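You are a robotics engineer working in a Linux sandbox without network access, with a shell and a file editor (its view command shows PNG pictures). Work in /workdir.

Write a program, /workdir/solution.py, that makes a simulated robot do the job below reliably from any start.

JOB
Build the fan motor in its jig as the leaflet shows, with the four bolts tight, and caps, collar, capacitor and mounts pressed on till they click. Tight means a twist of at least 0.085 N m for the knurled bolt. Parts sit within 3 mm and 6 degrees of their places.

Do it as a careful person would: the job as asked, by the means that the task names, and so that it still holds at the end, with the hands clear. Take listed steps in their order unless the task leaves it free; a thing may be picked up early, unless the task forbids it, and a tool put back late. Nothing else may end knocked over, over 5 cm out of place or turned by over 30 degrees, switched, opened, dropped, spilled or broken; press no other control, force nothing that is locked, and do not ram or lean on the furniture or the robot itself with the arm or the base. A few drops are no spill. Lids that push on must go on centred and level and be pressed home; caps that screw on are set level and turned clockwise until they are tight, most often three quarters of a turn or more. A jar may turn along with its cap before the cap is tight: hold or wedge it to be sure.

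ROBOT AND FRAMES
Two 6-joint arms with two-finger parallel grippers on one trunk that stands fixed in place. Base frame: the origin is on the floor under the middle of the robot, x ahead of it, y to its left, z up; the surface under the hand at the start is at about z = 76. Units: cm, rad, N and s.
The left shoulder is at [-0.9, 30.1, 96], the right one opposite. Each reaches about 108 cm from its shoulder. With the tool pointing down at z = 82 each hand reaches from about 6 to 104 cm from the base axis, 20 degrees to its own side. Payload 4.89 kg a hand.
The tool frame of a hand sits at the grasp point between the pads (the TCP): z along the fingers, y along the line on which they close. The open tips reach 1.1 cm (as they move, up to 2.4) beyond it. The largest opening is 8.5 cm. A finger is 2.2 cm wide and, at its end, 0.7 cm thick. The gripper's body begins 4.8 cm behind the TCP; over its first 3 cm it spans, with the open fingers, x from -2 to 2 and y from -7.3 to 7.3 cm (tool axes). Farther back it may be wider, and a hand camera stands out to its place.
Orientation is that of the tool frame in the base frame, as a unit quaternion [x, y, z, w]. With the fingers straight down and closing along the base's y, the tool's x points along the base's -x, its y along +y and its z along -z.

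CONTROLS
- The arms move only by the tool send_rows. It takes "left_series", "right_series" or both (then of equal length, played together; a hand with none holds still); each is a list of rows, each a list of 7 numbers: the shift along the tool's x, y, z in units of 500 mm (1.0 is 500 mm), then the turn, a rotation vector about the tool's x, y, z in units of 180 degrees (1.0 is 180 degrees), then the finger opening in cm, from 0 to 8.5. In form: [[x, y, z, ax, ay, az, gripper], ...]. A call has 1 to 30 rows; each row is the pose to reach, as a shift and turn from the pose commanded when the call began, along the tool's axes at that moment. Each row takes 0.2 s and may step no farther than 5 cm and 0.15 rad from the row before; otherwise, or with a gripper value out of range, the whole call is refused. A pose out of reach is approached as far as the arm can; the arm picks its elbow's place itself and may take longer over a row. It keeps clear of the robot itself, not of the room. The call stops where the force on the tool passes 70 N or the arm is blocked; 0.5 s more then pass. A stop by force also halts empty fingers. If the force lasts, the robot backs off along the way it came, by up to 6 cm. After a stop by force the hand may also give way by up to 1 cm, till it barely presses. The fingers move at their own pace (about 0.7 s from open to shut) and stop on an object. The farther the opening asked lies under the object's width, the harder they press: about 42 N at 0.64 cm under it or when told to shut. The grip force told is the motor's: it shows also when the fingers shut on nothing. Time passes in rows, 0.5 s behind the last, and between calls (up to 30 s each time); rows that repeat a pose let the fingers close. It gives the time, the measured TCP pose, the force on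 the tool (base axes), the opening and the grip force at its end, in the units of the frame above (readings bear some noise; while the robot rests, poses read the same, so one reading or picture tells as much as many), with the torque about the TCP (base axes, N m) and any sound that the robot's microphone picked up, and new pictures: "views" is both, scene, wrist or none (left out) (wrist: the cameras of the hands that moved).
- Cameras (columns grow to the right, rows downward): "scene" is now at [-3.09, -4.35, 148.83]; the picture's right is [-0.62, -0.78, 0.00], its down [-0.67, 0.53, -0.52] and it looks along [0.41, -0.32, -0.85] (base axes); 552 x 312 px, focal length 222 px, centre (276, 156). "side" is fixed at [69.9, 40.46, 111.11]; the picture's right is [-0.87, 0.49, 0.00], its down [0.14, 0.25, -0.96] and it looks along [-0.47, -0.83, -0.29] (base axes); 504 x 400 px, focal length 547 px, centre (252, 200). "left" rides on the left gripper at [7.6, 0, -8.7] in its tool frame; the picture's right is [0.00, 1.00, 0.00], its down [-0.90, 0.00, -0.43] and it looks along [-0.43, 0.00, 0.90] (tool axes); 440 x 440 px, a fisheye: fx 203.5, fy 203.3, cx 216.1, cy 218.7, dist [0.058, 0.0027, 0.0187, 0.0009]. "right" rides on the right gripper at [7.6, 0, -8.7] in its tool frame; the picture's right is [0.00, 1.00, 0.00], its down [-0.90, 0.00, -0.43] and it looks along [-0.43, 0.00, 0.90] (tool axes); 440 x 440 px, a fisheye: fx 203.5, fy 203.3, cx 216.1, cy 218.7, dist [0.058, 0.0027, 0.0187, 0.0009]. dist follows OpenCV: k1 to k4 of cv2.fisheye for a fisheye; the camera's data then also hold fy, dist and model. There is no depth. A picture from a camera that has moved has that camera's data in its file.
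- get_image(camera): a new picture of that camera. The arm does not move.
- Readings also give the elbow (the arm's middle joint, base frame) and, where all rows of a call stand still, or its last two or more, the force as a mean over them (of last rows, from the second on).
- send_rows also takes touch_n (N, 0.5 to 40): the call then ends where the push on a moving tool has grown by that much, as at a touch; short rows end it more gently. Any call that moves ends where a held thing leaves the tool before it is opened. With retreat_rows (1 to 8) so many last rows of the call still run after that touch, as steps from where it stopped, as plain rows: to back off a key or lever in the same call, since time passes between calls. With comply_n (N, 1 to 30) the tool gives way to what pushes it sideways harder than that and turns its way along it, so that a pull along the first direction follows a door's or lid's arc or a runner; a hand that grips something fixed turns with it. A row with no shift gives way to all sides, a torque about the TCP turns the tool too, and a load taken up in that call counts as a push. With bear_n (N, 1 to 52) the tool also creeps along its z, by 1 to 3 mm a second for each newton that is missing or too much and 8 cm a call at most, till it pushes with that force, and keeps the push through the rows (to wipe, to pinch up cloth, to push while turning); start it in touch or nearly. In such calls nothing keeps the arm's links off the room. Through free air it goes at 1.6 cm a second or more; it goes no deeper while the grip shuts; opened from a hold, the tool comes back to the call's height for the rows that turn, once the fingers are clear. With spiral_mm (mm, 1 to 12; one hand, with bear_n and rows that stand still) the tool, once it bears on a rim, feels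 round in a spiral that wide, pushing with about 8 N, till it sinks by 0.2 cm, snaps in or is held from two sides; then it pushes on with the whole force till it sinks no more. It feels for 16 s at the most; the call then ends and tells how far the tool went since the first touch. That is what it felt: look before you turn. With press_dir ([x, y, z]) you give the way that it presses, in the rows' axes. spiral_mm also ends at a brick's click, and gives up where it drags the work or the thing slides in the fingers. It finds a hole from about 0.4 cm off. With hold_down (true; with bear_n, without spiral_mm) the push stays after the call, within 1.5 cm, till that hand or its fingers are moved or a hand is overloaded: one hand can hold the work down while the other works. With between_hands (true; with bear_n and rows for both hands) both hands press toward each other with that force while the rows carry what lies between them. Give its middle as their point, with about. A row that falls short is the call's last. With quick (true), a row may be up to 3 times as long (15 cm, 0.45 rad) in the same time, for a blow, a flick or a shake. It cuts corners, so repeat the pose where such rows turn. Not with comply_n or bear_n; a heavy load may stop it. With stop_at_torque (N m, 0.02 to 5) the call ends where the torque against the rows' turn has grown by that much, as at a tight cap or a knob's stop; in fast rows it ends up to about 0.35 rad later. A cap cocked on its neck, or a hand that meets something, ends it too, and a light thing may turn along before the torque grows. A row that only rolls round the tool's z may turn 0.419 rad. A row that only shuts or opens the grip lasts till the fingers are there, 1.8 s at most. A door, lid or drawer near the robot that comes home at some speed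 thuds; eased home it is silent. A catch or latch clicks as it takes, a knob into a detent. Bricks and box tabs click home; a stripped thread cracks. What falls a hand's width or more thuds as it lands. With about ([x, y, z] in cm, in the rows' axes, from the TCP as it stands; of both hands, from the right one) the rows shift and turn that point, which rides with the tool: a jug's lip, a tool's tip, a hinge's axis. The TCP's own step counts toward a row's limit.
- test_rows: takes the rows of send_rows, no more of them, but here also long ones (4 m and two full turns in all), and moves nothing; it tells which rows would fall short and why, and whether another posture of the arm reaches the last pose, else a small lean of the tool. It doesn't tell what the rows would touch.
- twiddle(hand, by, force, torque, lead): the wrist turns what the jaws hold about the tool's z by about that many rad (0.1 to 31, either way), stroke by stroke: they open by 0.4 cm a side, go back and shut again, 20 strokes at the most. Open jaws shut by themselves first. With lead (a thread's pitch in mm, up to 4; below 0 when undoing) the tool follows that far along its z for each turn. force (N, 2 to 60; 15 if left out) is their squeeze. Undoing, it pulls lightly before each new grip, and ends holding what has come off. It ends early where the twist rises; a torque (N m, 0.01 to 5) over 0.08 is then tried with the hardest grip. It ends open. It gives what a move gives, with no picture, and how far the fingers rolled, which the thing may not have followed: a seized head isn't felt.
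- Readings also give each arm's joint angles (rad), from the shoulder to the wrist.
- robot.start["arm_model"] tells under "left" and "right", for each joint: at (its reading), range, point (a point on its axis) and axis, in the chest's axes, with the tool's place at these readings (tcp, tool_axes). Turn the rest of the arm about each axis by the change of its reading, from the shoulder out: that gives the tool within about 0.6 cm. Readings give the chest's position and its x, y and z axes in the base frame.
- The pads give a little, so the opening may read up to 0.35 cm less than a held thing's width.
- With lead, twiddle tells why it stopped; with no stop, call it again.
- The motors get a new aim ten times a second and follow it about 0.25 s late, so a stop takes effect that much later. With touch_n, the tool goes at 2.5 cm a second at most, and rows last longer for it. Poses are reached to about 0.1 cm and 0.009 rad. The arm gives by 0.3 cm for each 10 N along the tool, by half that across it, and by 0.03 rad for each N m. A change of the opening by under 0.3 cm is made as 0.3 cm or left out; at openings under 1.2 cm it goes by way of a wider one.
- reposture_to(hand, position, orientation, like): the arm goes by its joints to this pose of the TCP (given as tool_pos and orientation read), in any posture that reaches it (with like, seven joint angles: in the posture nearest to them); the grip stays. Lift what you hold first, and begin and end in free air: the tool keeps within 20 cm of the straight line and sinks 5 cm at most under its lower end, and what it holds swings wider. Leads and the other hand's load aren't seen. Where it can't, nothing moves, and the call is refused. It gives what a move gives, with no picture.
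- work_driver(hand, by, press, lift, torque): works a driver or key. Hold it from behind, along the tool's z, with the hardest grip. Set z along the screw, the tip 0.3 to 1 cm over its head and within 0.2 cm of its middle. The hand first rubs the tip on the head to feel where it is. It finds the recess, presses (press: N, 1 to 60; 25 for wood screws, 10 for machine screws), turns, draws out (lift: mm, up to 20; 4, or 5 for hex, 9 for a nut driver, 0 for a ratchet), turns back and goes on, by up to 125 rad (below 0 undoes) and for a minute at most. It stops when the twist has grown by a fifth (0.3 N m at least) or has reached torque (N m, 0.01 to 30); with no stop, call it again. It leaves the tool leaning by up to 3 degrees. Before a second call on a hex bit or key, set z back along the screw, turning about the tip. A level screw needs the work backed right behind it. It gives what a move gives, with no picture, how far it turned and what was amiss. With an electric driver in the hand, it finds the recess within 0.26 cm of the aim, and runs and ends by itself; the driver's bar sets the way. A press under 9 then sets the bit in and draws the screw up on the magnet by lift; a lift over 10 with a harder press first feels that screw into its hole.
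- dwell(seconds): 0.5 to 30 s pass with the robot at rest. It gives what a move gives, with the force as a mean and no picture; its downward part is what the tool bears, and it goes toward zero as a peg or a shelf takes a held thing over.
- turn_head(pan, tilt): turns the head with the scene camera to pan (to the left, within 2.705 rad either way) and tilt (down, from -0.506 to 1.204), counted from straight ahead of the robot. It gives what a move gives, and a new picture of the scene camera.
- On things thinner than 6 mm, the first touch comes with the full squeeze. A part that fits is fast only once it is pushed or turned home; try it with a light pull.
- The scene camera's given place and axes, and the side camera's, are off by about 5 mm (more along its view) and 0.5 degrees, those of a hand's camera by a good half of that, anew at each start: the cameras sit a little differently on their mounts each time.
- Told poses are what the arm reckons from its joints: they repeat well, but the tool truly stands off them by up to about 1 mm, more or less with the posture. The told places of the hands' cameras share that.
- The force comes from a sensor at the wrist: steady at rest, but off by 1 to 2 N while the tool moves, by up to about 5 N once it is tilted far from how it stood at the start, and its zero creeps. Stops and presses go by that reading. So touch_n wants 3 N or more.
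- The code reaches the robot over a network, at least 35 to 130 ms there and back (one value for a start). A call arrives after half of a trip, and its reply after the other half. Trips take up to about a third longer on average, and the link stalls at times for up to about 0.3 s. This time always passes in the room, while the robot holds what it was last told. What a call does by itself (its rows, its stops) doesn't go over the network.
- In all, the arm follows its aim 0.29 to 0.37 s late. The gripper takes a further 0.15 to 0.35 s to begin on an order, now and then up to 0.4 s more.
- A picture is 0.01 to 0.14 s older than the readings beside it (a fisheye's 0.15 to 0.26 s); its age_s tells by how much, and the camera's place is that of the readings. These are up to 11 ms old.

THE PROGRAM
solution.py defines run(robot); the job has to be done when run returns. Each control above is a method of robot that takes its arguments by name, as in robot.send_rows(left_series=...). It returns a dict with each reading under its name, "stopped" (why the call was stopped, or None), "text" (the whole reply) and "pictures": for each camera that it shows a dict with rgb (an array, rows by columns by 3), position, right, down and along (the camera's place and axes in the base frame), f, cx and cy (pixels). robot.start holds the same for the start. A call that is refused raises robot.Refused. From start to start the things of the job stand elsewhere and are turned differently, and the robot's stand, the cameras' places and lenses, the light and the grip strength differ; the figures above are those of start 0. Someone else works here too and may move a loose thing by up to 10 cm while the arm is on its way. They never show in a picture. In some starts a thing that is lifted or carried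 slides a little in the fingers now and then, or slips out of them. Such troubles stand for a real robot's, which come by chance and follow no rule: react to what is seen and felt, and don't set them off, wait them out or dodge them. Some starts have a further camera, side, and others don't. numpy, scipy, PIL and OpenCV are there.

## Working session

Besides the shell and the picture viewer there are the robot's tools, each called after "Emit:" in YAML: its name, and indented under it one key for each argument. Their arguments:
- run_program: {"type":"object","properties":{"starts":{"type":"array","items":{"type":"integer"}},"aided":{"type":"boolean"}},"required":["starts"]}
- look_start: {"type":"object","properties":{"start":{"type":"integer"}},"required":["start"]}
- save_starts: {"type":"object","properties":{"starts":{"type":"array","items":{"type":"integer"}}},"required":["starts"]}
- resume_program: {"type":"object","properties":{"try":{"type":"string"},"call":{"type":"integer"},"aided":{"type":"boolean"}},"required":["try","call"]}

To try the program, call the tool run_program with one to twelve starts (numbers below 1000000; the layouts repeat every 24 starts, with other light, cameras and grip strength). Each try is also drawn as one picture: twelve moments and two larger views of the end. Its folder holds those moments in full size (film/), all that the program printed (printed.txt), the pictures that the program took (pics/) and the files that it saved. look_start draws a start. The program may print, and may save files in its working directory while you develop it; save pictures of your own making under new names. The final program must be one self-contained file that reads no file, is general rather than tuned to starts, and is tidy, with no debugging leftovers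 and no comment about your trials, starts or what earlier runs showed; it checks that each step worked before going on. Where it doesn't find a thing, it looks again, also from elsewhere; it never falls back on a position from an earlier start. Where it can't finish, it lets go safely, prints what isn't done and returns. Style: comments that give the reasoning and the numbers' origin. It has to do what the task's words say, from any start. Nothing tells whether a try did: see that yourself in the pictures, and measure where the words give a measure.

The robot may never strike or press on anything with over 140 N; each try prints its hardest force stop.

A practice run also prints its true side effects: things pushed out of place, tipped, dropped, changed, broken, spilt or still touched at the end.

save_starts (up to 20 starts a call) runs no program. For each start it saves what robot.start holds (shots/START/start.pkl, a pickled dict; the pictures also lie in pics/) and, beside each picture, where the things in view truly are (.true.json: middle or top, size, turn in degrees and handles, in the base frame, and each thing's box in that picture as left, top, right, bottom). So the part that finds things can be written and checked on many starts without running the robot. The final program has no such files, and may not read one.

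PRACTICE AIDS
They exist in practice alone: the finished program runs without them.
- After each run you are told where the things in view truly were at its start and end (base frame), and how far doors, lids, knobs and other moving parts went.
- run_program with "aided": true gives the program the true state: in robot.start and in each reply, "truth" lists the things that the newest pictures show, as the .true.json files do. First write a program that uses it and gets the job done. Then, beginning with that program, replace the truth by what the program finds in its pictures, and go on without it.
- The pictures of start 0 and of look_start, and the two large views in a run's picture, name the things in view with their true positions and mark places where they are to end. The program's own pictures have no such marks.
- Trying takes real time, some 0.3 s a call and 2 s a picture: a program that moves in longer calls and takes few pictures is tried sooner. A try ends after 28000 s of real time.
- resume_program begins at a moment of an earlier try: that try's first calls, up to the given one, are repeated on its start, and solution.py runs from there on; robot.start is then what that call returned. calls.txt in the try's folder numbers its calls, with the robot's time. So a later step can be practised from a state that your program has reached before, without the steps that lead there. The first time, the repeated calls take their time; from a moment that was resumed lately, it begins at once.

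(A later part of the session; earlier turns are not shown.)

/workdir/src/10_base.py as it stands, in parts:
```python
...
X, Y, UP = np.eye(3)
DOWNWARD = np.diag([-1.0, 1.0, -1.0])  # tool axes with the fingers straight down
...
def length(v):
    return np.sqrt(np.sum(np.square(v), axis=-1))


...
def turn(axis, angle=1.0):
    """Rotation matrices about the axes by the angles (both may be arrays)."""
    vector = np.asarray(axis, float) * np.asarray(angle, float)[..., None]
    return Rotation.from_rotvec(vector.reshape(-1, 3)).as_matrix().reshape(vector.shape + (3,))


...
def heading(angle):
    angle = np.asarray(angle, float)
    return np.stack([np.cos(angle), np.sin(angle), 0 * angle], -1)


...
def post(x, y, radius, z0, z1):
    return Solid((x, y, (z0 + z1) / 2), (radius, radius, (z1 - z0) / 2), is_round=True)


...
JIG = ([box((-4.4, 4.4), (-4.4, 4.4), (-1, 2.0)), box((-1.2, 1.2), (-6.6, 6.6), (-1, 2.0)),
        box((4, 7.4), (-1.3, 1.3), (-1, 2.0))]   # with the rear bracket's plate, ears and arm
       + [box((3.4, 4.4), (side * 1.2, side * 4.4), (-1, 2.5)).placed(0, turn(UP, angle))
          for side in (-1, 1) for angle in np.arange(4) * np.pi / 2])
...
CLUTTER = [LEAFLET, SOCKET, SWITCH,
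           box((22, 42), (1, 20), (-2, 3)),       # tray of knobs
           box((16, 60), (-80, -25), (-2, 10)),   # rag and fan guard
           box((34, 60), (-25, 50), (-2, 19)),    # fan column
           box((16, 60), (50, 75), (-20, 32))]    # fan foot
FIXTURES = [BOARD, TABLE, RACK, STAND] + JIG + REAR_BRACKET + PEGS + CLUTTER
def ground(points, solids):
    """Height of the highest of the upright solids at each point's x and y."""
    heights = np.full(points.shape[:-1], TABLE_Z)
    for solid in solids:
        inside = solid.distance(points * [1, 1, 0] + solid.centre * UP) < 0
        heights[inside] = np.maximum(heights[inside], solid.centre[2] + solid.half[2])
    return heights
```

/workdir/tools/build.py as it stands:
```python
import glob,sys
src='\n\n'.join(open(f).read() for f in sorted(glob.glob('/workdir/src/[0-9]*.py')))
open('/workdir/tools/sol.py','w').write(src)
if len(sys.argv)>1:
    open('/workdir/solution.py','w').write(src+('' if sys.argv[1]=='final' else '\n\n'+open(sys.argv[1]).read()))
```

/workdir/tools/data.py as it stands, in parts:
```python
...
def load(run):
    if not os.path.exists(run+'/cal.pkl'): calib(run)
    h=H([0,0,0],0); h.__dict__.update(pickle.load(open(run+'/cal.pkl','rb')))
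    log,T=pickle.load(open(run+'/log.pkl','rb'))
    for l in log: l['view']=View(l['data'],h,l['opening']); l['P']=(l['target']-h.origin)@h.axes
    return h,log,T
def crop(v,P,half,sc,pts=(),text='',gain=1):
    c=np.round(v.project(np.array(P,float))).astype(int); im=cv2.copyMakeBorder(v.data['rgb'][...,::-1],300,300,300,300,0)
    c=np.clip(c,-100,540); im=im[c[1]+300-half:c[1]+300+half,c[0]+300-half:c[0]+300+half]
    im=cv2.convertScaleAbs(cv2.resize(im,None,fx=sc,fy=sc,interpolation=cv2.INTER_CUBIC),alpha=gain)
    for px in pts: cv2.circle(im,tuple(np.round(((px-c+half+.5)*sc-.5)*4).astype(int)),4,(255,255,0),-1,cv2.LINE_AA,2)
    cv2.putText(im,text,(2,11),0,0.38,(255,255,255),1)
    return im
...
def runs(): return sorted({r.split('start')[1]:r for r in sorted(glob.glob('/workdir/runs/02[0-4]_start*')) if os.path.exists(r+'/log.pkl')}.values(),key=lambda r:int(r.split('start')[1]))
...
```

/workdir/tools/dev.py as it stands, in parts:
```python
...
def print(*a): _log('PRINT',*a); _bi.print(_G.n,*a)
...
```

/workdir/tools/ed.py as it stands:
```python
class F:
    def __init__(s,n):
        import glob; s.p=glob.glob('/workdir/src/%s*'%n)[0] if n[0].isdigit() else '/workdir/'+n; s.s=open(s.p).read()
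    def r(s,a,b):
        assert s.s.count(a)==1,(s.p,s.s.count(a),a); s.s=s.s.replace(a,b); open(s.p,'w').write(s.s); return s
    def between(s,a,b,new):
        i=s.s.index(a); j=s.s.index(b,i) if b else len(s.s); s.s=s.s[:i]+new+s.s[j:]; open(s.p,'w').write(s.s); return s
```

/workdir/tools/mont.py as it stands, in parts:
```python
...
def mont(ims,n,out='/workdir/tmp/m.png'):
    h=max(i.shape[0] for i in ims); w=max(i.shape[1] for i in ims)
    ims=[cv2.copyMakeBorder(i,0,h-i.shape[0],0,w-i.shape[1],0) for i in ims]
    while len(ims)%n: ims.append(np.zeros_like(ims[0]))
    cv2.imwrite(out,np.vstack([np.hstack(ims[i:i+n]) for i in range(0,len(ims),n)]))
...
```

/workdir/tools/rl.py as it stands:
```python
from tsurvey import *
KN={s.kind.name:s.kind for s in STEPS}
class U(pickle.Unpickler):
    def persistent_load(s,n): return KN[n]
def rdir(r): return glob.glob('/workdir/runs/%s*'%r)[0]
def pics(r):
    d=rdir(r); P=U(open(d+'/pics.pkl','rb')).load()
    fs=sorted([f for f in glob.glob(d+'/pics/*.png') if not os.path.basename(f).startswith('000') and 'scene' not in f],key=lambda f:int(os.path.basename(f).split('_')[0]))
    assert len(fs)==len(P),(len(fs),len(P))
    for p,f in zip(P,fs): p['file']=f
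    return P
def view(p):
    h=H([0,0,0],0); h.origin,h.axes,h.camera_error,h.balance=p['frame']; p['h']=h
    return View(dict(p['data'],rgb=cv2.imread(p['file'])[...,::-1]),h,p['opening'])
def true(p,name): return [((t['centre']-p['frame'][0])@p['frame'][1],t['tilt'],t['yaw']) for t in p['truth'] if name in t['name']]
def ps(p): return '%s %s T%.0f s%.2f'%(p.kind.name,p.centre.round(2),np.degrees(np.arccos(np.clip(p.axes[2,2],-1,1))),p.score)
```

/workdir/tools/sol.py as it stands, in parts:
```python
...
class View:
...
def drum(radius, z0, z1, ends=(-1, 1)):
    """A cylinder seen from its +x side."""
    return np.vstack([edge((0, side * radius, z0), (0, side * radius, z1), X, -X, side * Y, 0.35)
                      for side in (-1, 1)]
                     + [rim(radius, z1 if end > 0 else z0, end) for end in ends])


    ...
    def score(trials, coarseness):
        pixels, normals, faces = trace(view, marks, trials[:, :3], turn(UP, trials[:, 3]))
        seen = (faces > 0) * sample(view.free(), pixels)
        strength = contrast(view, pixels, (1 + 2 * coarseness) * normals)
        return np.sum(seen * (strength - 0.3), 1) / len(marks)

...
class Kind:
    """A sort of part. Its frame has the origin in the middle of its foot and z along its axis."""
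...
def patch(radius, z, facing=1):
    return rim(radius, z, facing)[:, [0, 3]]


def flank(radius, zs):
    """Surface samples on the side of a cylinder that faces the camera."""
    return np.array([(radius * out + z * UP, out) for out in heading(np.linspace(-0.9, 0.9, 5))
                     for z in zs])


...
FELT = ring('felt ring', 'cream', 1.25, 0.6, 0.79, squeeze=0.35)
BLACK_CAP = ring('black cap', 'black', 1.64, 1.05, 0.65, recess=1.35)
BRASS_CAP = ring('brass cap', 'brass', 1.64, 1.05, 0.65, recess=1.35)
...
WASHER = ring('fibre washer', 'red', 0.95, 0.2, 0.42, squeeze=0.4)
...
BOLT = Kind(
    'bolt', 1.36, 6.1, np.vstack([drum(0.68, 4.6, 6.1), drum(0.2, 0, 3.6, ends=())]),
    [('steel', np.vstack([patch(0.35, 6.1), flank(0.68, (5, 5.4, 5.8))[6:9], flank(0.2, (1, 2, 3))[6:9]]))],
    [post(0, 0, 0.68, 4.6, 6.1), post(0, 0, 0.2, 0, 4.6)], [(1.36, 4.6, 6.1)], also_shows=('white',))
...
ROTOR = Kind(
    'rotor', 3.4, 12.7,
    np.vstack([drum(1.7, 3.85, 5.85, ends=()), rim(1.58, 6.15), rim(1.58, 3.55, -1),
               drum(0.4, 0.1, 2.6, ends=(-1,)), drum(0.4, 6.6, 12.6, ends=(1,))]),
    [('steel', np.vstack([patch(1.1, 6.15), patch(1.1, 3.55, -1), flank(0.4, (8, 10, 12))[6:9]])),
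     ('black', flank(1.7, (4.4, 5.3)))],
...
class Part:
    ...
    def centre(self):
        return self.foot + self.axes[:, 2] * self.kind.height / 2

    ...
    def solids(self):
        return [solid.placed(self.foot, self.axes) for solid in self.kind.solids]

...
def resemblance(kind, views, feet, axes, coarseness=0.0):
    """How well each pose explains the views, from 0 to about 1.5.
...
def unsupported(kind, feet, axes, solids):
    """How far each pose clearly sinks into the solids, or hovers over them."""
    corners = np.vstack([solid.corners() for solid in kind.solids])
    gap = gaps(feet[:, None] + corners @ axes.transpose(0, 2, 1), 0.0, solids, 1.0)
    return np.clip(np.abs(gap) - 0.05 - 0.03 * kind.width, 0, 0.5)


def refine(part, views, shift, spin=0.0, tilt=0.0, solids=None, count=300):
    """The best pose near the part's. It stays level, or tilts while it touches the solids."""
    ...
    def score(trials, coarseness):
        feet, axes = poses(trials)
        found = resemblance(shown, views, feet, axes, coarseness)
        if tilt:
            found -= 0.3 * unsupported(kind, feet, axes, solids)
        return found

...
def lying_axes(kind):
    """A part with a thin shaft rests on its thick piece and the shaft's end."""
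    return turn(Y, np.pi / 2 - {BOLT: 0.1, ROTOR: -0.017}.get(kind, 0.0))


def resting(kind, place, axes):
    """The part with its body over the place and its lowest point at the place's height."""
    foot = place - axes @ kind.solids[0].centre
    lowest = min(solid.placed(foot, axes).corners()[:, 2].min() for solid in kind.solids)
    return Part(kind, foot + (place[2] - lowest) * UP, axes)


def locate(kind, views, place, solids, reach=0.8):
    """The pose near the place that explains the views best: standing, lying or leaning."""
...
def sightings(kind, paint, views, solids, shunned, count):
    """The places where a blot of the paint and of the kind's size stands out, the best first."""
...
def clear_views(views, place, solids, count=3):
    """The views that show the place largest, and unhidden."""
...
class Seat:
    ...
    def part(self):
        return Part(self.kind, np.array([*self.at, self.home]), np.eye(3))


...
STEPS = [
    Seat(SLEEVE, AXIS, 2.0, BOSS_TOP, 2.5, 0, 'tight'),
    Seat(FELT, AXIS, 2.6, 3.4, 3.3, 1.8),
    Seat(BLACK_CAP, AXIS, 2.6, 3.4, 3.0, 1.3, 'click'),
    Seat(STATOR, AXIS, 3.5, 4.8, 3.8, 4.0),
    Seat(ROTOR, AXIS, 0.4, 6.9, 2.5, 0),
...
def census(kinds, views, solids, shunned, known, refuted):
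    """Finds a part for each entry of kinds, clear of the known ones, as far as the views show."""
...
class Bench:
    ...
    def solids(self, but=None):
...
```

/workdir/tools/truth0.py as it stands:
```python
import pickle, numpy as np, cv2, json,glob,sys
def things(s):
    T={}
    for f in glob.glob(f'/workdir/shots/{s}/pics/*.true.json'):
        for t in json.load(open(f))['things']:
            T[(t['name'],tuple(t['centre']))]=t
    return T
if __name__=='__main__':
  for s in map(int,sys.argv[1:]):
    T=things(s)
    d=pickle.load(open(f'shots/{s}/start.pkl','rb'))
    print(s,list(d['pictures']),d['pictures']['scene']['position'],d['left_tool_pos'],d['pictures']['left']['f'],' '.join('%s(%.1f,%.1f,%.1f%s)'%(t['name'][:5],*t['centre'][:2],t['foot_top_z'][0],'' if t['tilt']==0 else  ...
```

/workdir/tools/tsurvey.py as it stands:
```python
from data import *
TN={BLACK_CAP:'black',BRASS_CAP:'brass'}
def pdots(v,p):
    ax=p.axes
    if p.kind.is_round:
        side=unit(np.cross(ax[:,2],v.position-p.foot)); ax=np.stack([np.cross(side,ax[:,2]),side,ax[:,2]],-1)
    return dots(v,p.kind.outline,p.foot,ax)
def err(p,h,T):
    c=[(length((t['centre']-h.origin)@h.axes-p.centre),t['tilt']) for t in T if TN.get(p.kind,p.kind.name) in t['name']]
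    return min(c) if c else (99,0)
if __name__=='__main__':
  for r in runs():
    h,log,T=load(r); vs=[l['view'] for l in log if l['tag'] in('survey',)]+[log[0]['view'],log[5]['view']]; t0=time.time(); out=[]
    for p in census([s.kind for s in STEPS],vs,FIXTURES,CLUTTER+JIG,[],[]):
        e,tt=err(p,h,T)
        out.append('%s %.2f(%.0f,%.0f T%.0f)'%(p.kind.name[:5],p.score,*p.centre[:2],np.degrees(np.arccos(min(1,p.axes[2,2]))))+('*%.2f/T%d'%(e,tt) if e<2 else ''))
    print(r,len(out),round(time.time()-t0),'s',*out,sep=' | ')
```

View /workdir/runs/025_start7/film.png

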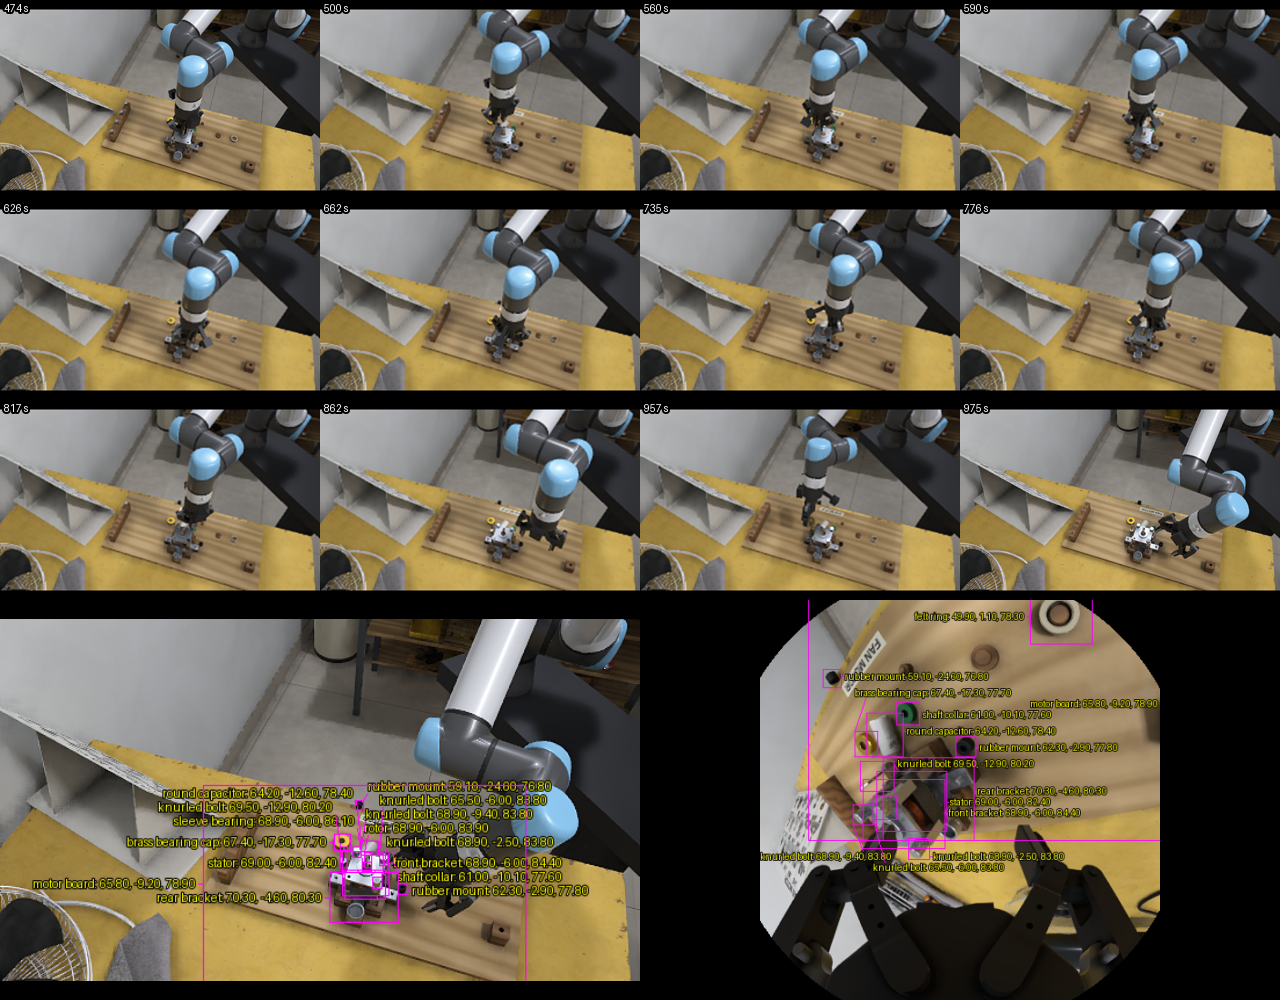

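```bash
cd /workdir && grep -n -E "^ *(40[0-9]|39[5-9])" runs/024_start7/calls.txt | cut -c1-200; echo; grep -E "^ *(40[0-9])" runs/025_start7/calls.txt | cut -c1-200; tail -22 runs/024_start7/log.txt | cut -c1-250; cat > tmp/t1.py <<'E'
from rl import *
P=pics('025'); ims=[]
for p in P:
    v=view(p); t=[x for x in true(p,'bolt') if x[0][2]<5]
    if t:
        d=length(v.position-t[0][0])
        if d<24: print(p['n'],t[0]); ims.append(crop(v,t[0][0],60,2,text='%d %.0f'%(p['n'],d)))
mont(ims[:15],5)
E
./py tmp/t1.py; cat tools/mont.py
```

```text
395:395 823.0 s get_image
396:396 825.4 s send_rows
397:397 826.9 s send_rows
398:398 826.9 s get_image
399:399 828.0 s send_rows
400:400 830.2 s send_rows
401:401 831.7 s send_rows
402:402 833.5 s send_rows
403:403 835.4 s send_rows
404:404 836.4 s send_rows

400 830.2 s send_rows
401 831.7 s send_rows
402 833.5 s send_rows
403 836.4 s send_rows
404 837.5 s send_rows
405 838.5 s dwell
406 840.0 s send_rows
407 842.1 s send_rows
408 844.1 s send_rows
409 844.2 s get_image
324 618    w 1.31 30.1 miss [-0.04  0.   -0.01]
326 620    inhand TRUE[ 0.01 -0.06  0.05] T0 w 1.31
327 626    touch True foot [2.45 2.48 4.  ] [-0.85 -0.7   0.4 ]
345 699   stop in stroke 6 0.89
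349 704    [0.1  0.1  0.13]
353 710    touch True tips [2.49 2.46 9.69] [-0.42 -0.14  0.4 ]
354 711 STEP 11 bolt real 769 cpu 4
356 714  exam bolt [  5.22 -25.54   3.15] T0 s1.16 TRUE[-0.05 -0.02 -0.05] T0
356 714  pick right c0.1 L0/0 op1.0 held [0.   0.   4.77] to [-2.45  2.45  3.6 ] T0
363 724    w 1.31 30.6 miss [-0.01  0.   -0.01]
365 728    inhand TRUE[-0.04 -0.07  0.01] T0 w 1.31
366 733    touch True foot [-2.42  2.46  4.  ] [-0.36 -0.49 -0.1 ]
384 808   stop in stroke 6 0.34
388 813    [0.08 0.14 0.15]
392 819    touch True tips [-2.42  2.39  9.68] [-0.78  0.07  0.4 ]
393 820 STEP 12 bolt real 1146 cpu 5
395 823  exam bolt [ -8.27 -25.49   3.15] T0 s0.97 TRUE[-0.   -0.03 -0.05] T0
395 823  pick right c0.1 L0/0 op1.0 held [0.   0.   4.77] to [ 2.45 -2.45  3.6 ] T0
402 834    w 1.34 30.4 miss [ 0.01  0.   -0.02]
403 835     send_rows {} stopped in row 7 (right hand): the held thing left the tool; the commanded pose is now the measured one
404 836 PRINT Trying again: stopped in row 7 (right hand): the held thing left the tool; the commanded pose is now the measured one.
404 836 END real 1173 cpu 6
423 (array([-4.525, -5.307,  3.   ]), 180, -54.0)
425 (array([-4.525, -5.307,  3.   ]), 180, -54.0)
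448 (array([-4.525, -5.307,  3.   ]), 180, -54.0)
450 (array([-4.525, -5.307,  3.   ]), 180, -54.0)
452 (array([-4.525, -5.307,  3.   ]), 180, -54.0)
454 (array([-4.525, -5.307,  3.   ]), 180, -54.0)
456 (array([-4.525, -5.307,  3.   ]), 180, -54.0)
import sys,cv2,numpy as np,glob
def mont(ims,n,out='/workdir/tmp/m.png'):
    h=max(i.shape[0] for i in ims); w=max(i.shape[1] for i in ims)
    ims=[cv2.copyMakeBorder(i,0,h-i.shape[0],0,w-i.shape[1],0) for i in ims]
    while len(ims)%n: ims.append(np.zeros_like(ims[0]))
    cv2.imwrite(out,np.vstack([np.hstack(ims[i:i+n]) for i in range(0,len(ims),n)]))
if __name__=='__main__':
    n=int(sys.argv[1]); sc=float(sys.argv[2]); crop=None; fs=sys.argv[3:]
    if ',' in fs[0] and not fs[0].endswith('png'): crop=list(map(int,fs[0].split(','))); fs=fs[1:]
    ims=[]
    for f in fs:
        im=cv2.imread(f)
        if crop: im=im[crop[1]:crop[3],crop[0]:crop[2]]
        im=cv2.resize(im,None,fx=sc,fy=sc,interpolation=cv2.INTER_CUBIC if sc>1 else cv2.INTER_AREA)
        cv2.putText(im,f.split('/')[-1][:-4],(3,14),0,0.45,(0,255,255),1); ims.append(im)
    mont(ims,n)
```

View /workdir/tmp/m.png

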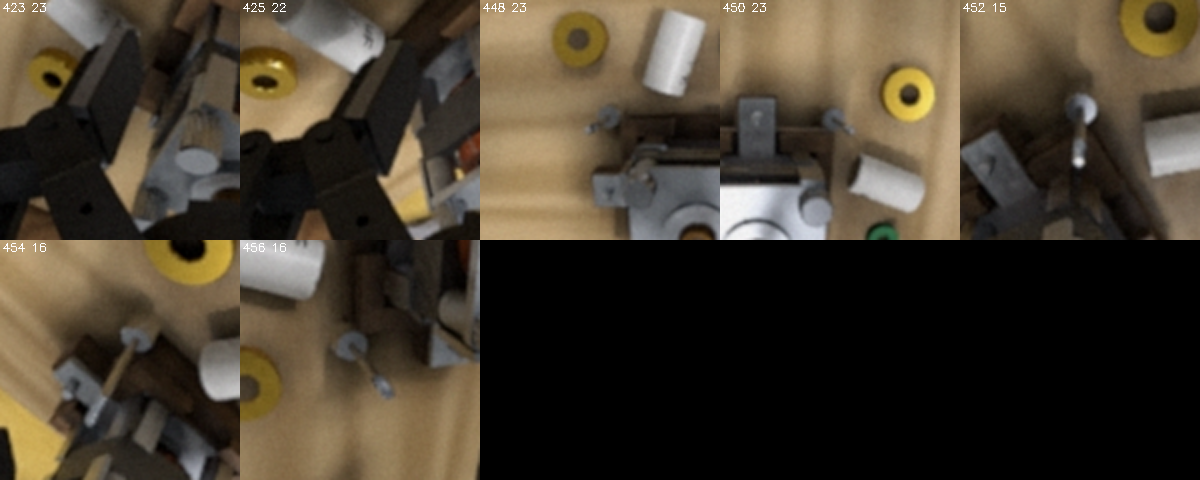

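```bash
cd /workdir && cat > tmp/e.py <<'E'
from ed import F
f=F('45')
f.r("""    [('steel', np.vstack([patch(0.35, 6.1), flank(0.68, (5, 5.4, 5.8))[6:9], flank(0.2, (1, 2, 3))[6:9]]))],""",
"""    [('steel', np.vstack([patch(0.35, 6.1), patch(0.45, 4.6, -1), flank(0.68, (5, 5.4, 5.8))[6:9],
                          flank(0.2, (1, 2, 3))[6:9]]))],""")
f.r("""        if kind is not BOLT:
            found.append(refine(resting(kind, at, np.eye(3)), views, reach, count=150))
""","""        if kind is not BOLT:
            found.append(refine(resting(kind, at, np.eye(3)), views, reach, count=150))
        if kind is not ROTOR and not kind.reversible:   # after a fall it may stand on its head
            found.append(refine(resting(kind, at, DOWNWARD), views, reach, count=150))
""")
f.r("""        return not self.upright and abs(self.axes[2, 2] - lying_axes(self.kind)[2, 2]) > 1e-6""",
"""        return (abs(self.axes[2, 2]) < 0.9995
                and abs(self.axes[2, 2] - lying_axes(self.kind)[2, 2]) > 1e-6)""")
E
./py tmp/e.py; python3 tools/build.py tmp/dev1.py; cat > tmp/t1.py <<'E'
from rl import *
P=pics('025'); vs=[view(p) for p in P if p['n']<423]
fitted=[s.part() for s in STEPS[:12]]; S=FIXTURES+[s for p in fitted for s in p.solids()]
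t=time.time()
for p in census([s.kind for s in STEPS[12:]],vs,S,CLUTTER+JIG,fitted,[]): print(ps(p))
print(time.time()-t)
for paint in ('steel','white'): print(sightings(BOLT,paint,vs,S,CLUTTER+JIG,12))
c=np.array([-4.5,-5.3,0]); print(ps(locate(BOLT,clear_views(vs,c+0.7*UP,S),c,S)))
print(ps(locate(BOLT,[view(p) for p in P if p['n'] in(452,454)],c,S)))
# caps: upright against upside down
for r in ('021_start7',):
    P=pics(r); vs=[view(p) for p in P if p['tag']=='black cap'][:2]; c=true([p for p in P if p['tag']=='black cap'][0],'black')[0][0]
    for ax in (np.eye(3),DOWNWARD): print(ps(refine(resting(BLACK_CAP,c*[1,1,0],ax),vs,0.3)))
for r in runs():
    h,log,T=load(r)
    for k,n in ((BLACK_CAP,'black'),(BRASS_CAP,'brass')):
        L=[l for l in log if n in l['tag']]
        if L:
            c=[(t['centre']-h.origin)@h.axes for t in T if n in t['name']][0]
            print(r[-8:],[ps(refine(resting(k,c*[1,1,0],ax),[l['view'] for l in L[:2]],0.3)) for ax in (np.eye(3),DOWNWARD)],ps(locate(k,[l['view'] for l in L],c,FIXTURES)))
E
./py tmp/t1.py
```

```text
capacitor [-8.   -1.39  1.2 ] T90 s1.20
brass cap [-9.1  -6.89  0.52] T0 s1.07
bolt [-4.47 -5.21  3.05] T180 s0.93
felt ring [-8.38 18.52  1.1 ] T0 s1.25
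collar [-8.45  2.71  0.45] T0 s1.28
rubber mount [-2.38  6.86  0.6 ] T0 s1.18
rubber mount [-20.05  -6.18  -0.4 ] T90 s1.14
4.6797404289245605
[[ -4.5   -5.25   0.  ]
 [ -9.5   -0.5    0.  ]
 [ -6.75  -1.25   0.  ]
 [ -0.5    6.75   0.  ]
 [-16.    -3.5    0.  ]
 [ -2.    47.75  -1.2 ]
 [ -1.5  -32.5   -1.2 ]
 [ 13.75  32.5   -1.2 ]
 [ -8.    47.75  -1.2 ]
 [ -7.   -31.5   -1.2 ]
 [ 10.25  32.75  -1.2 ]
 [ 15.5  -30.75  -1.2 ]]
[[ -4.75  -5.25   0.  ]
 [ -2.    47.75  -1.2 ]
 [ -8.    47.75  -1.2 ]
 [ -1.5  -32.5   -1.2 ]
 [-13.    47.75  -1.2 ]
 [ -7.   -31.25  -1.2 ]
 [-10.    -1.25   0.  ]
 [-10.    47.75  -1.2 ]
 [ -5.5   47.75  -1.2 ]
 [-15.    47.75  -1.2 ]
 [  1.5   47.75  -1.2 ]
 [ -9.5    0.     0.  ]]
bolt [-4.47 -5.21  3.05] T180 s0.93
bolt [-4.46 -5.22  3.05] T180 s1.03
black cap [-13.36  10.48   0.52] T0 s1.27
black cap [-13.33  10.45   0.52] T180 s1.16
0_start0 ['black cap [-7.19  7.01  0.52] T0 s1.26', 'black cap [-7.22  7.    0.52] T180 s1.12'] black cap [-7.2   7.02  0.52] T0 s1.25
0_start0 ['brass cap [-17.05 -12.47   0.52] T0 s1.30', 'brass cap [-17.04 -12.45   0.52] T180 s1.14'] brass cap [-17.08 -12.49   0.52] T0 s1.30
0_start1 ['black cap [-16.42  -3.56   0.52] T0 s0.75', 'black cap [-16.47  -3.57   0.52] T180 s0.70'] black cap [-16.43  -3.57   0.52] T0 s0.63
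0_start1 ['brass cap [-19.1  -12.78   0.52] T0 s1.14', 'brass cap [-19.09 -12.8    0.52] T180 s1.15'] brass cap [-18.9  -12.85   0.24] T46 s1.21
0_start6 ['black cap [-14.62  29.53   0.52] T0 s1.15', 'black cap [-14.6   29.54   0.52] T180 s1.16'] black cap [-14.62  29.45   0.18] T44 s1.23
0_start6 ['brass cap [-16.41 -26.01   0.52] T0 s1.28', 'brass cap [-16.38 -26.05   0.52] T180 s1.13'] brass cap [-16.42 -26.02   0.52] T0 s1.27
_start21 ['black cap [-17.65  29.53   0.52] T0 s1.14', 'black cap [-17.7   29.5    0.52] T180 s1.18'] black cap [-17.72  29.41   0.05] T31 s1.27
_start21 ['brass cap [-16.69 -10.09   0.52] T0 s1.28', 'brass cap [-16.67 -10.11   0.52] T180 s1.08'] brass cap [-16.67 -10.09   0.52] T0 s1.27
```

```bash
cd /workdir && cat > tmp/e.py <<'E'
from ed import F
f=F('45')
f.r("""(0.02 * (not part.upright)""","""(0.025 * (1 - part.axes[2, 2])""")
E
./py tmp/e.py; python3 tools/build.py tmp/dev1.py
```

```text
(no output)
```

Emit:
resume_program:
  try: "024_start7"
  call: 404
  aided: true

```text
start 7: the program ran to its end; ended at 991 s after 72 calls; force stops 0; side effects: none; picture: runs/026_start7/film.png
truly, at the start (base frame, cm): sleeve bearing middle [53.4, 2.9, 77.9], turned 81.0 degrees; felt ring middle [54.1, -3.2, 78.3], turned -45.0 degrees; stator middle [60.1, 5.7, 78.9], turned -45.0 degrees; rotor middle [56.2, 14.1, 83.5], turned 32.0 degrees; nylon spacer middle [62.0, -18.1, 77.7], turned 26.0 degrees; fibre washer middle [56.6, -10.6, 78.1], turned -45.0 degrees; front bracket middle [84.3, -13.5, 78.7], turned -25.0 degrees; sleeve bearing middle [43.6, 0.7, 77.9], turned 130.0 degrees; felt ring middle [49.9, 1.1, 78.3], turned -45.0 degrees; black bearing cap middle [52.0, -8.0, 77.7], turned 55.0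 degrees; knurled bolt middle [81.2, -29.8, 80.3], turned -45.0 degrees; knurled bolt middle [84.3, -26.7, 80.3], turned -45.0 degrees; knurled bolt middle [87.5, -23.5, 80.3], turned -45.0 degrees; knurled bolt middle [90.7, -20.3, 80.3], turned -45.0 degrees; brass bearing cap middle [67.4, -17.3, 77.7], turned -42.0 degrees; shaft collar middle [61.0, -10.1, 77.6], turned 120.0 degrees
truly, at the end (base frame, cm): stator middle [69.0, -6.0, 82.4], turned -45.0 degrees; rotor middle [68.9, -6.0, 83.9], turned 16.0 degrees; front bracket middle [68.9, -6.0, 84.4], turned -45.0 degrees; sleeve bearing middle [68.9, -6.0, 86.1], turned 85.0 degrees; felt ring middle [49.9, 1.1, 78.3], turned -45.0 degrees; knurled bolt middle [68.9, -18.2, 77.9], turned -30.0 degrees; knurled bolt middle [68.9, -2.5, 83.8], turned -20.0 degrees; knurled bolt middle [68.9, -9.4, 83.8], turned -99.0 degrees; knurled bolt middle [65.5, -6.0, 83.8], turned 9.0 degrees; brass bearing cap middle [81.4, -14.7, 77.7], turned 0.0 degrees; shaft collar middle [61.0, -10.1, 77.6], turned 120.0 degrees; round capacitor middle [64.2, -12.6, 78.4], turned 117.0 degrees; rubber mount middle [59.1, -24.6, 76.8], turned 135.0 degrees; rubber mount middle [62.3, -2.9, 77.8], turned 47.0 degrees; motor board middle [65.8, -9.2, 78.9], turned -45.0 degrees; rear bracket middle [70.3, -4.6, 80.3], turned -45.0 degrees
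truly, parts that move: socket switch turns from -12 (shut) to 12 (open) degrees: -12 at the start, -12 to -12 on the way, -12 at the end
452 Trying again: the bolt has moved.
462 Trying again: the bolt has moved.
476 Trying again: the fingers shut to 0.00 cm on the bolt.
```

```bash
cd /workdir; cat runs/026_start7/log.txt | cut -c1-330
```

```text
405 838 STEP 12 bolt real 2 cpu 0
407 842     send_rows {} heard: thud
421 862 STOCK 7 / 7 capac(-8,-1 T90 1.21) | brass(-9,-7 T0 1.06) | bolt(-9,-9 T84 0.88) | felt (-8,19 T0 1.26) | colla(-8,3 T0 1.28) | rubbe(-2,7 T0 1.19) | rubbe(-20,-6 T90 1.15)
428 882  exam bolt [-8.73 -9.34  0.52] T84 s0.97 TRUE[0.02 0.01 0.18] T90
432 897  exam brass cap [-9.26 -6.74  0.53] T0 s1.25 TRUE[-0.08  0.04 -0.03] T0
432 897  pick right c0.1 L0/0 op1.0 held [0.   0.   0.23] to [  2.64 -15.     0.  ] T0
438 906    w 3.2 30.4 miss [ 0.03  0.   -0.03]
440 909    inhand TRUE[-0.14 -0.03 -0.02] T0 w 3.2
441 912    touch False foot [  2.63 -14.99   0.02] [-0.43 -0.28 -0.2 ]
450 926  exam bolt [-9.08 -9.57  0.52] T84 s0.95 TRUE[0.37 0.24 0.18] T90
450 926  pick right c4.3 L17/68 op1.0 held [4.3 0.  1.6] to [ -8.25 -25.5    0.1 ] T0
452 935 PRINT Trying again: the bolt has moved.
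459 948  exam bolt [-9.07 -9.57  0.52] T84 s0.92 TRUE[0.35 0.25 0.18] T90
459 948  pick right c4.8 L17/68 op1.0 held [4.3 0.  1.6] to [ -8.25 -25.5    0.1 ] T0
462 958 PRINT Trying again: the bolt has moved.
469 972  exam bolt [-6.81 -7.97  3.05] T180 s0.86 TRUE[-1.9  -1.35 -2.35] T90
469 972  pick right c4.8 L30/66 op1.0 held [ 3.09  0.   -4.41] to [-19.27 -13.     0.22] T84
476 991 PRINT Trying again: the fingers shut to 0.00 cm on the bolt.
476 991 END real 184 cpu 25
```

```bash
cd /workdir && cat > tmp/e.py <<'E'
from ed import F
f=F('45')
f.r('''    """A part with a thin shaft rests on its thick piece and the shaft's end."""
    return turn(Y, np.pi / 2 - {BOLT: 0.1, ROTOR: -0.017}.get(kind, 0.0))''','''    return turn(Y, np.pi / 2)''')
E
./py tmp/e.py; python3 tools/build.py; cat > tmp/t1.py <<'E'
from rl import *
P=pics('026'); ims=[]
fitted=[s.part() for s in STEPS[:12]]; S=FIXTURES+[s for p in fitted for s in p.solids()]
for a,b in ((422,428),(443,452),(453,462),(463,472)):
    Q=[p for p in P if a<=p['n']<=b]; vs=[view(p) for p in Q]
    t=[x for x in true(Q[0],'bolt') if x[0][2]<5][0]
    f=locate(BOLT,vs[:3],np.array([-7.,-7.9,0]),S); print(t,ps(f),f.axes[:,2],[round(refine(f,[v],0.01,count=5).score,2) for v in vs])
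    for v,p in zip(vs,Q): ims.append(crop(v,t[0],50,3,pdots(v,f),text='%d'%p['n']))
    while len(ims)%4: ims.append(ims[-1]*0)
mont(ims,4)
E
./py tmp/t1.py; ./py tools/lay.py | grep -o "rotr([^)]*)" | tr '\n' ' '
```

```text
(array([-8.711, -9.324,  0.7  ]), 90, -12.0) bolt [-8.77 -9.33  0.68] T90 s0.99 [0.839 0.543 0.   ] [np.float64(1.12), np.float64(0.96), np.float64(1.01)]
(array([-8.711, -9.324,  0.7  ]), 90, -12.0) bolt [-9.07 -9.57  0.68] T90 s0.94 [0.84  0.543 0.   ] [np.float64(0.81), np.float64(1.0), np.float64(1.1), np.float64(0.75)]
(array([-8.711, -9.324,  0.7  ]), 90, -12.0) bolt [-8.78 -9.36  0.68] T90 s0.88 [0.841 0.541 0.   ] [np.float64(0.95), np.float64(0.96), np.float64(0.85), np.float64(0.96)]
(array([-8.711, -9.324,  0.7  ]), 90, -12.0) bolt [-8.75 -9.34  0.68] T90 s0.86 [0.841 0.542 0.   ] [np.float64(0.95), np.float64(0.92), np.float64(0.83), np.float64(1.06)]
rotr(4,15) rotr(9,27) rotr(10,22) rotr(6,26) rotr(2,31) rotr(9,23) rotr(5,25) rotr(5,23) rotr(1,35) rotr(2,15) rotr(4,26) rotr(11,3) rotr(9,20) rotr(5,22) rotr(2,30) rotr(1,32) rotr(8,22) rotr(3,33) rotr(8,32) rotr(9,28) rotr(10,15) rotr(20,21 T92) rotr(6,29) rotr(20,19 T90) 
```

View /workdir/tmp/m.png

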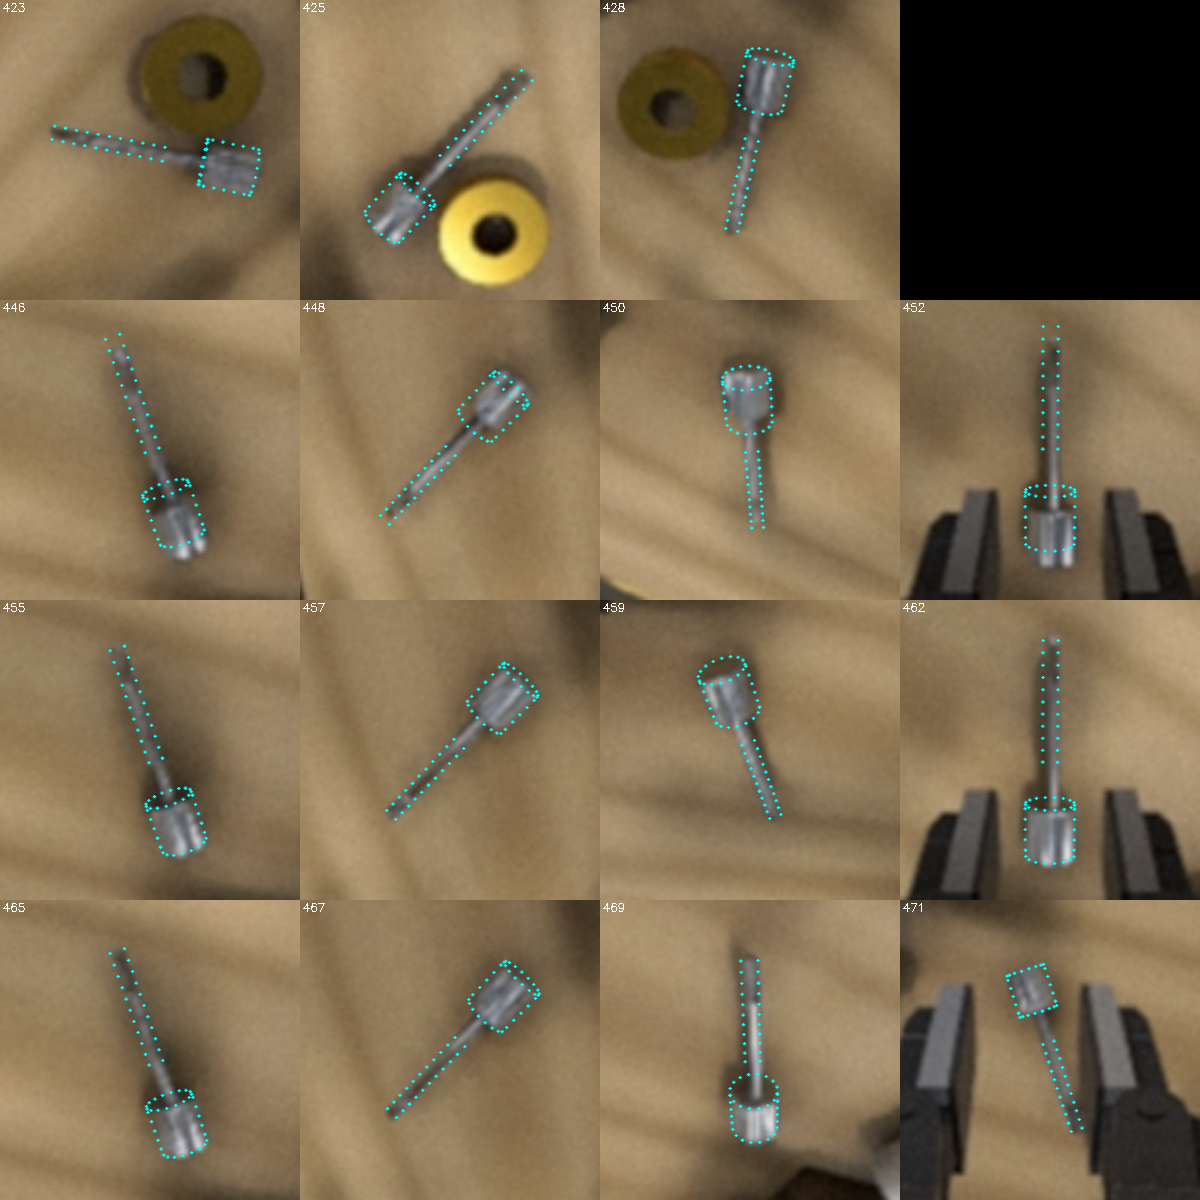

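```bash
cd /workdir && cat > tmp/e.py <<'E'
from ed import F
f=F('45')
f.r('''def flank(radius, zs):
    """Surface samples on the side of a cylinder that faces the camera."""
    return np.array([(radius * out + z * UP, out) for out in heading(np.linspace(-0.9, 0.9, 5))
                     for z in zs])''','''def flank(radius, zs, angles=(-0.9, -0.45, 0, 0.45, 0.9)):
    """Surface samples on the side of a cylinder that faces the camera."""
    return np.array([(radius * out + z * UP, out) for out in heading(angles) for z in zs])''')
f.between("BOLT = Kind(","BOLT_HEAD","""BOLT = Kind(
    'bolt', 1.36, 6.1, np.vstack([drum(0.68, 4.6, 6.1), drum(0.2, 0, 4.4, ends=())]),
    [('steel', np.vstack([patch(0.35, 6.1), patch(0.45, 4.6, -1)[::2],
                          flank(0.68, (4.75, 5.0, 5.7, 5.95), (-0.45, 0, 0.45)),
                          flank(0.2, np.arange(0.2, 4.5, 0.6), (0,))]))],
    [post(0, 0, 0.68, 4.6, 6.1), post(0, 0, 0.2, 0, 4.6)], [(1.36, 4.6, 6.1)],
    also_shows=('white',))
""")
f.r("flank(0.4, (8, 10, 12))[6:9]","flank(0.4, (8, 10, 12), (0,))")
E
./py tmp/e.py; python3 tools/build.py; cat > tmp/t1.py <<'E'
from rl import *
fitted=[s.part() for s in STEPS[:12]]; S=FIXTURES+[s for p in fitted for s in p.solids()]
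for r,a,b in (('026',422,428),('026',443,452),('026',453,462),('026',463,472),('025',452,456),('021_start7',350,356)):
    Q=[p for p in pics(r) if a<=p['n']<=b]; vs=[view(p) for p in Q]
    t=min(true(Q[0],'bolt'),key=lambda x:x[0][2]); at=np.array([-7.,-7.9,0]) if r=='026' else t[0]*[1,1,0]
    if r.startswith('021'): at=locate(BOLT,vs[:3],at,S,2.5).body
    for n in (2,3):
        f=locate(BOLT,vs[:n],at,S); print(r,n,t[1],ps(f),(t[0]-f.centre).round(2),np.round([refine(f,[v],0.01,count=5).score for v in vs],2),'head',refine(resting(BOLT,at*[1,1,0],DOWNWARD),vs[:n],0.8).score.round(2),'last',(refine(f,vs[-1:],0.6,count=150).centre-t[0]).round(2))
E
./py tmp/t1.py
```

```text
026 2 90 bolt [-8.72 -9.28  0.68] T90 s1.07 [ 0.01 -0.05  0.02] [1.13 1.09 1.08] head 0.7 last [-0.08 -0.03 -0.02]
026 3 90 bolt [-8.72 -9.28  0.68] T90 s1.07 [ 0.01 -0.04  0.02] [1.13 1.09 1.08] head 0.74 last [-0.09 -0.02 -0.02]
026 2 90 bolt [-8.73 -9.32  0.68] T90 s1.07 [0.01 0.   0.02] [1.14 1.06 0.99 1.06] head 0.79 last [-0.02  0.06 -0.02]
026 3 90 bolt [-8.7  -9.31  0.68] T90 s1.03 [-0.01 -0.01  0.02] [1.15 1.06 0.99 1.06] head 0.73 last [-0.02  0.05 -0.02]
026 2 90 bolt [-8.72 -9.34  0.68] T90 s1.04 [0.01 0.02 0.02] [1.1  1.02 0.97 1.07] head 0.81 last [-0.05  0.03 -0.02]
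026 3 90 bolt [-8.73 -9.31  0.68] T90 s1.00 [ 0.02 -0.01  0.02] [1.1  1.02 0.97 1.11] head 0.78 last [-0.06  0.03 -0.02]
026 2 90 bolt [-8.72 -9.32  0.68] T90 s1.02 [ 0.01 -0.01  0.02] [1.1  1.01 1.05 1.11] head 0.81 last [-0.02 -0.01 -0.02]
026 3 90 bolt [-8.73 -9.29  0.68] T90 s1.02 [ 0.02 -0.03  0.02] [1.1  1.   1.06 1.12] head 0.78 last [-0.01 -0.01 -0.02]
025 2 180 bolt [-4.91 -5.35  3.1 ] T165 s0.86 [ 0.38  0.04 -0.1 ] [1.03 0.77 0.69] head 0.87 last [-0.43 -0.17  0.1 ]
025 3 180 bolt [-4.48 -5.24  3.05] T180 s0.80 [-0.04 -0.06 -0.05] [0.99 0.73 0.85] head 0.85 last [ 0.11 -0.08  0.05]
021_start7 2 90 bolt [-4.79 -1.46  0.91] T95 s0.97 [ 0.06 -0.1  -0.21] [0.95 1.16 0.83 0.93] head 0.78 last [0.09 0.95 0.21]
021_start7 3 90 bolt [-4.82 -1.34  1.09] T91 s0.91 [ 0.09 -0.22 -0.39] [0.9  1.17 0.93 0.95] head 0.8 last [-0.02  0.66  0.39]
```

```bash
cd /workdir && cat > tmp/e.py <<'E'
from ed import F
f=F('10')
f.r('''            rim = heading(np.arange(12) * np.pi / 6)
            local = np.vstack([rim - UP, rim + UP])
''','''            rim = heading(np.arange(0, 12, 1 if self.half[0] > 0.5 else 3) * np.pi / 6)
            local = np.vstack([rim + z * UP for z in np.linspace(-1, 1, 2 + int(self.half[2]))])
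''')
f=F('45')
f.r("def refine(part, views, shift, spin=0.0, tilt=0.0, solids=None, count=300):","def refine(part, views, shift, spin=0.0, tilt=0.0, supports=(), count=300):")
f.r("It stays level, or tilts while it touches the solids.","If it may tilt, it has to touch each group of supports.")
f.r("""        found = resemblance(shown, views, feet, axes, coarseness)
        if tilt:
            found -= 0.3 * unsupported(kind, feet, axes, solids)
        return found
""","""        return (resemblance(shown, views, feet, axes, coarseness)
                - 0.3 * sum(unsupported(kind, feet, axes, solids) for solids in supports))
""")
f.r("""    if np.ptp(ground(spread, solids)) > 0:   # there is something to lean on
        tries = [refine(best, views, 0.3, 0.1, 0.3, solids)]""","""    levels = ground(spread, solids)
    if np.ptp(levels) > 0:   # it may stand on the lowest of them and lean on something higher
        floor = [solid for solid in solids if solid.top < levels.min() + 0.01]
        supports = floor, [solid for solid in solids if solid not in floor]
        tries = [refine(best, views, 0.3, 0.1, 0.3, supports)]""")
f.r("refine(upright, views, reach, 0, 1.0, solids, count=2000)","refine(upright, views, reach, 0, 1.0, supports, count=2000)")
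f=F('10')
f.r("""        self.axes, self.is_round = axes, is_round
""","""        self.axes, self.is_round = axes, is_round
        self.top = self.centre[2] + self.half[2]   # of an upright one
""")
f.r("solid.centre[2] + solid.half[2])","solid.top)")
E
./py tmp/e.py; python3 tools/build.py; ./py tmp/t1.py | tail -4; cat > tmp/t2.py <<'E'
from rl import *
for r in runs():
    h,log,T=load(r)
    for k in KN.values():
        n=TN.get(k,k.name); tags=sorted({l['tag'] for l in log if n in l['tag']})
        for tag in tags:
          LL=[l for l in log if l['tag']==tag]
          for P in {tuple(l['P'].round(0)) for l in LL}:
            L=[l for l in LL if tuple(l['P'].round(0))==P]
            if k in (BOLT,FELT,WASHER): continue
            f=locate(k,[l['view'] for l in L[:3]],L[0]['P']+[0.2,-0.2,0],FIXTURES); e,tt=err(f,h,T)
            if tt or not f.upright or e>0.1: print(r[-8:],ps(f),'err %.2f T%d'%(e,tt))
E
./py tmp/t2.py
```

```text
025 2 180 bolt [-4.9  -5.34  3.09] T164 s0.86 [ 0.38  0.04 -0.09] [1.03 0.77 0.68] head 0.87 last [-0.43 -0.21  0.09]
025 3 180 bolt [-4.48 -5.24  3.05] T180 s0.80 [-0.04 -0.06 -0.05] [0.99 0.73 0.85] head 0.85 last [ 0.11 -0.08  0.05]
021_start7 2 90 bolt [-4.79 -1.45  0.92] T95 s0.97 [ 0.07 -0.11 -0.22] [0.94 1.16 0.84 0.93] head 0.78 last [0.08 0.94 0.22]
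021_start7 3 90 bolt [-4.82 -1.54  0.98] T98 s0.94 [ 0.09 -0.02 -0.28] [0.97 1.14 0.85 0.9 ] head 0.8 last [0.09 1.   0.28]
0_start1 front bracket [  9.75 -18.63   1.05] T8 s0.99 err 0.22 T10
0_start1 brass cap [-18.91 -12.85   0.27] T46 s1.21 err 0.07 T46
0_start1 collar [ -2.09 -17.05   0.45] T0 s1.36 err 0.10 T0
0_start6 black cap [-14.62  29.45   0.2 ] T44 s1.23 err 0.12 T42
0_start6 nylon spacer [-19.63  20.56  -0.45] T90 s1.24 err 0.12 T90
0_start6 collar [-19.57  -3.16  -0.1 ] T90 s1.22 err 0.08 T90
_start21 black cap [-17.72  29.41   0.03] T29 s1.27 err 0.12 T30
_start21 rotor [19.57 20.99  0.5 ] T90 s0.98 err 0.10 T92
_start21 capacitor [-16.45   1.73   1.2 ] T90 s0.67 err 0.97 T90
```

```bash
cd /workdir && python3 tools/build.py tmp/dev1.py
```

```text
(no output)
```

Emit:
resume_program:
  try: "024_start7"
  call: 404
  aided: true

```text
start 7: the program ran to its end; ended at 1422 s after 282 calls; force stops 0; side effects: none; picture: runs/027_start7/film.png
truly, at the start (base frame, cm): sleeve bearing middle [53.4, 2.9, 77.9], turned 81.0 degrees; felt ring middle [54.1, -3.2, 78.3], turned -45.0 degrees; stator middle [60.1, 5.7, 78.9], turned -45.0 degrees; rotor middle [56.2, 14.1, 83.5], turned 32.0 degrees; nylon spacer middle [62.0, -18.1, 77.7], turned 26.0 degrees; fibre washer middle [56.6, -10.6, 78.1], turned -45.0 degrees; front bracket middle [84.3, -13.5, 78.7], turned -25.0 degrees; sleeve bearing middle [43.6, 0.7, 77.9], turned 130.0 degrees; felt ring middle [49.9, 1.1, 78.3], turned -45.0 degrees; black bearing cap middle [52.0, -8.0, 77.7], turned 55.0 degrees; knurled bolt middle [81.2, -29.8, 80.3], turned -45.0 degrees; knurled bolt middle [84.3, -26.7, 80.3], turned -45.0 degrees; knurled bolt middle [87.5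, -23.5, 80.3], turned -45.0 degrees; knurled bolt middle [90.7, -20.3, 80.3], turned -45.0 degrees; brass bearing cap middle [67.4, -17.3, 77.7], turned -42.0 degrees; shaft collar middle [61.0, -10.1, 77.6], turned 120.0 degrees
truly, at the end (base frame, cm): stator middle [68.9, -6.0, 82.4], turned -45.0 degrees; rotor middle [68.9, -6.0, 83.9], turned 16.0 degrees; front bracket middle [68.9, -6.0, 84.4], turned -45.0 degrees; felt ring middle [68.9, -6.0, 86.3], turned -31.0 degrees; knurled bolt middle [72.4, -6.0, 83.8], turned 84.0 degrees; knurled bolt middle [68.9, -2.5, 83.8], turned -20.0 degrees; knurled bolt middle [68.9, -9.4, 83.8], turned -98.0 degrees; knurled bolt middle [65.4, -6.0, 83.8], turned 9.0 degrees; brass bearing cap middle [68.9, -6.0, 86.5], turned -69.0 degrees; shaft collar middle [68.9, -6.0, 87.5], turned 61.0 degrees; round capacitor middle [73.0, -1.9, 81.4], turned -145.0 degrees; rubber mount middle [65.1, -2.2, 79.9], turned -10.0 degrees; rubber mount middle [72.7, -9.8, 79.9], turned -161.0 degrees
truly, parts that move: socket switch turns from -12 (shut) to 12 (open) degrees: -12 at the start, -12 to -12 on the way, -12 at the end; left table drawer slides from 0 (shut) to 340 (open) mm: 0 at the start, 0 to 0 on the way, 0 at the end
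496 Trying again: the fingers shut to 1.98 cm on the felt ring.
685 The fan motor is built.
```

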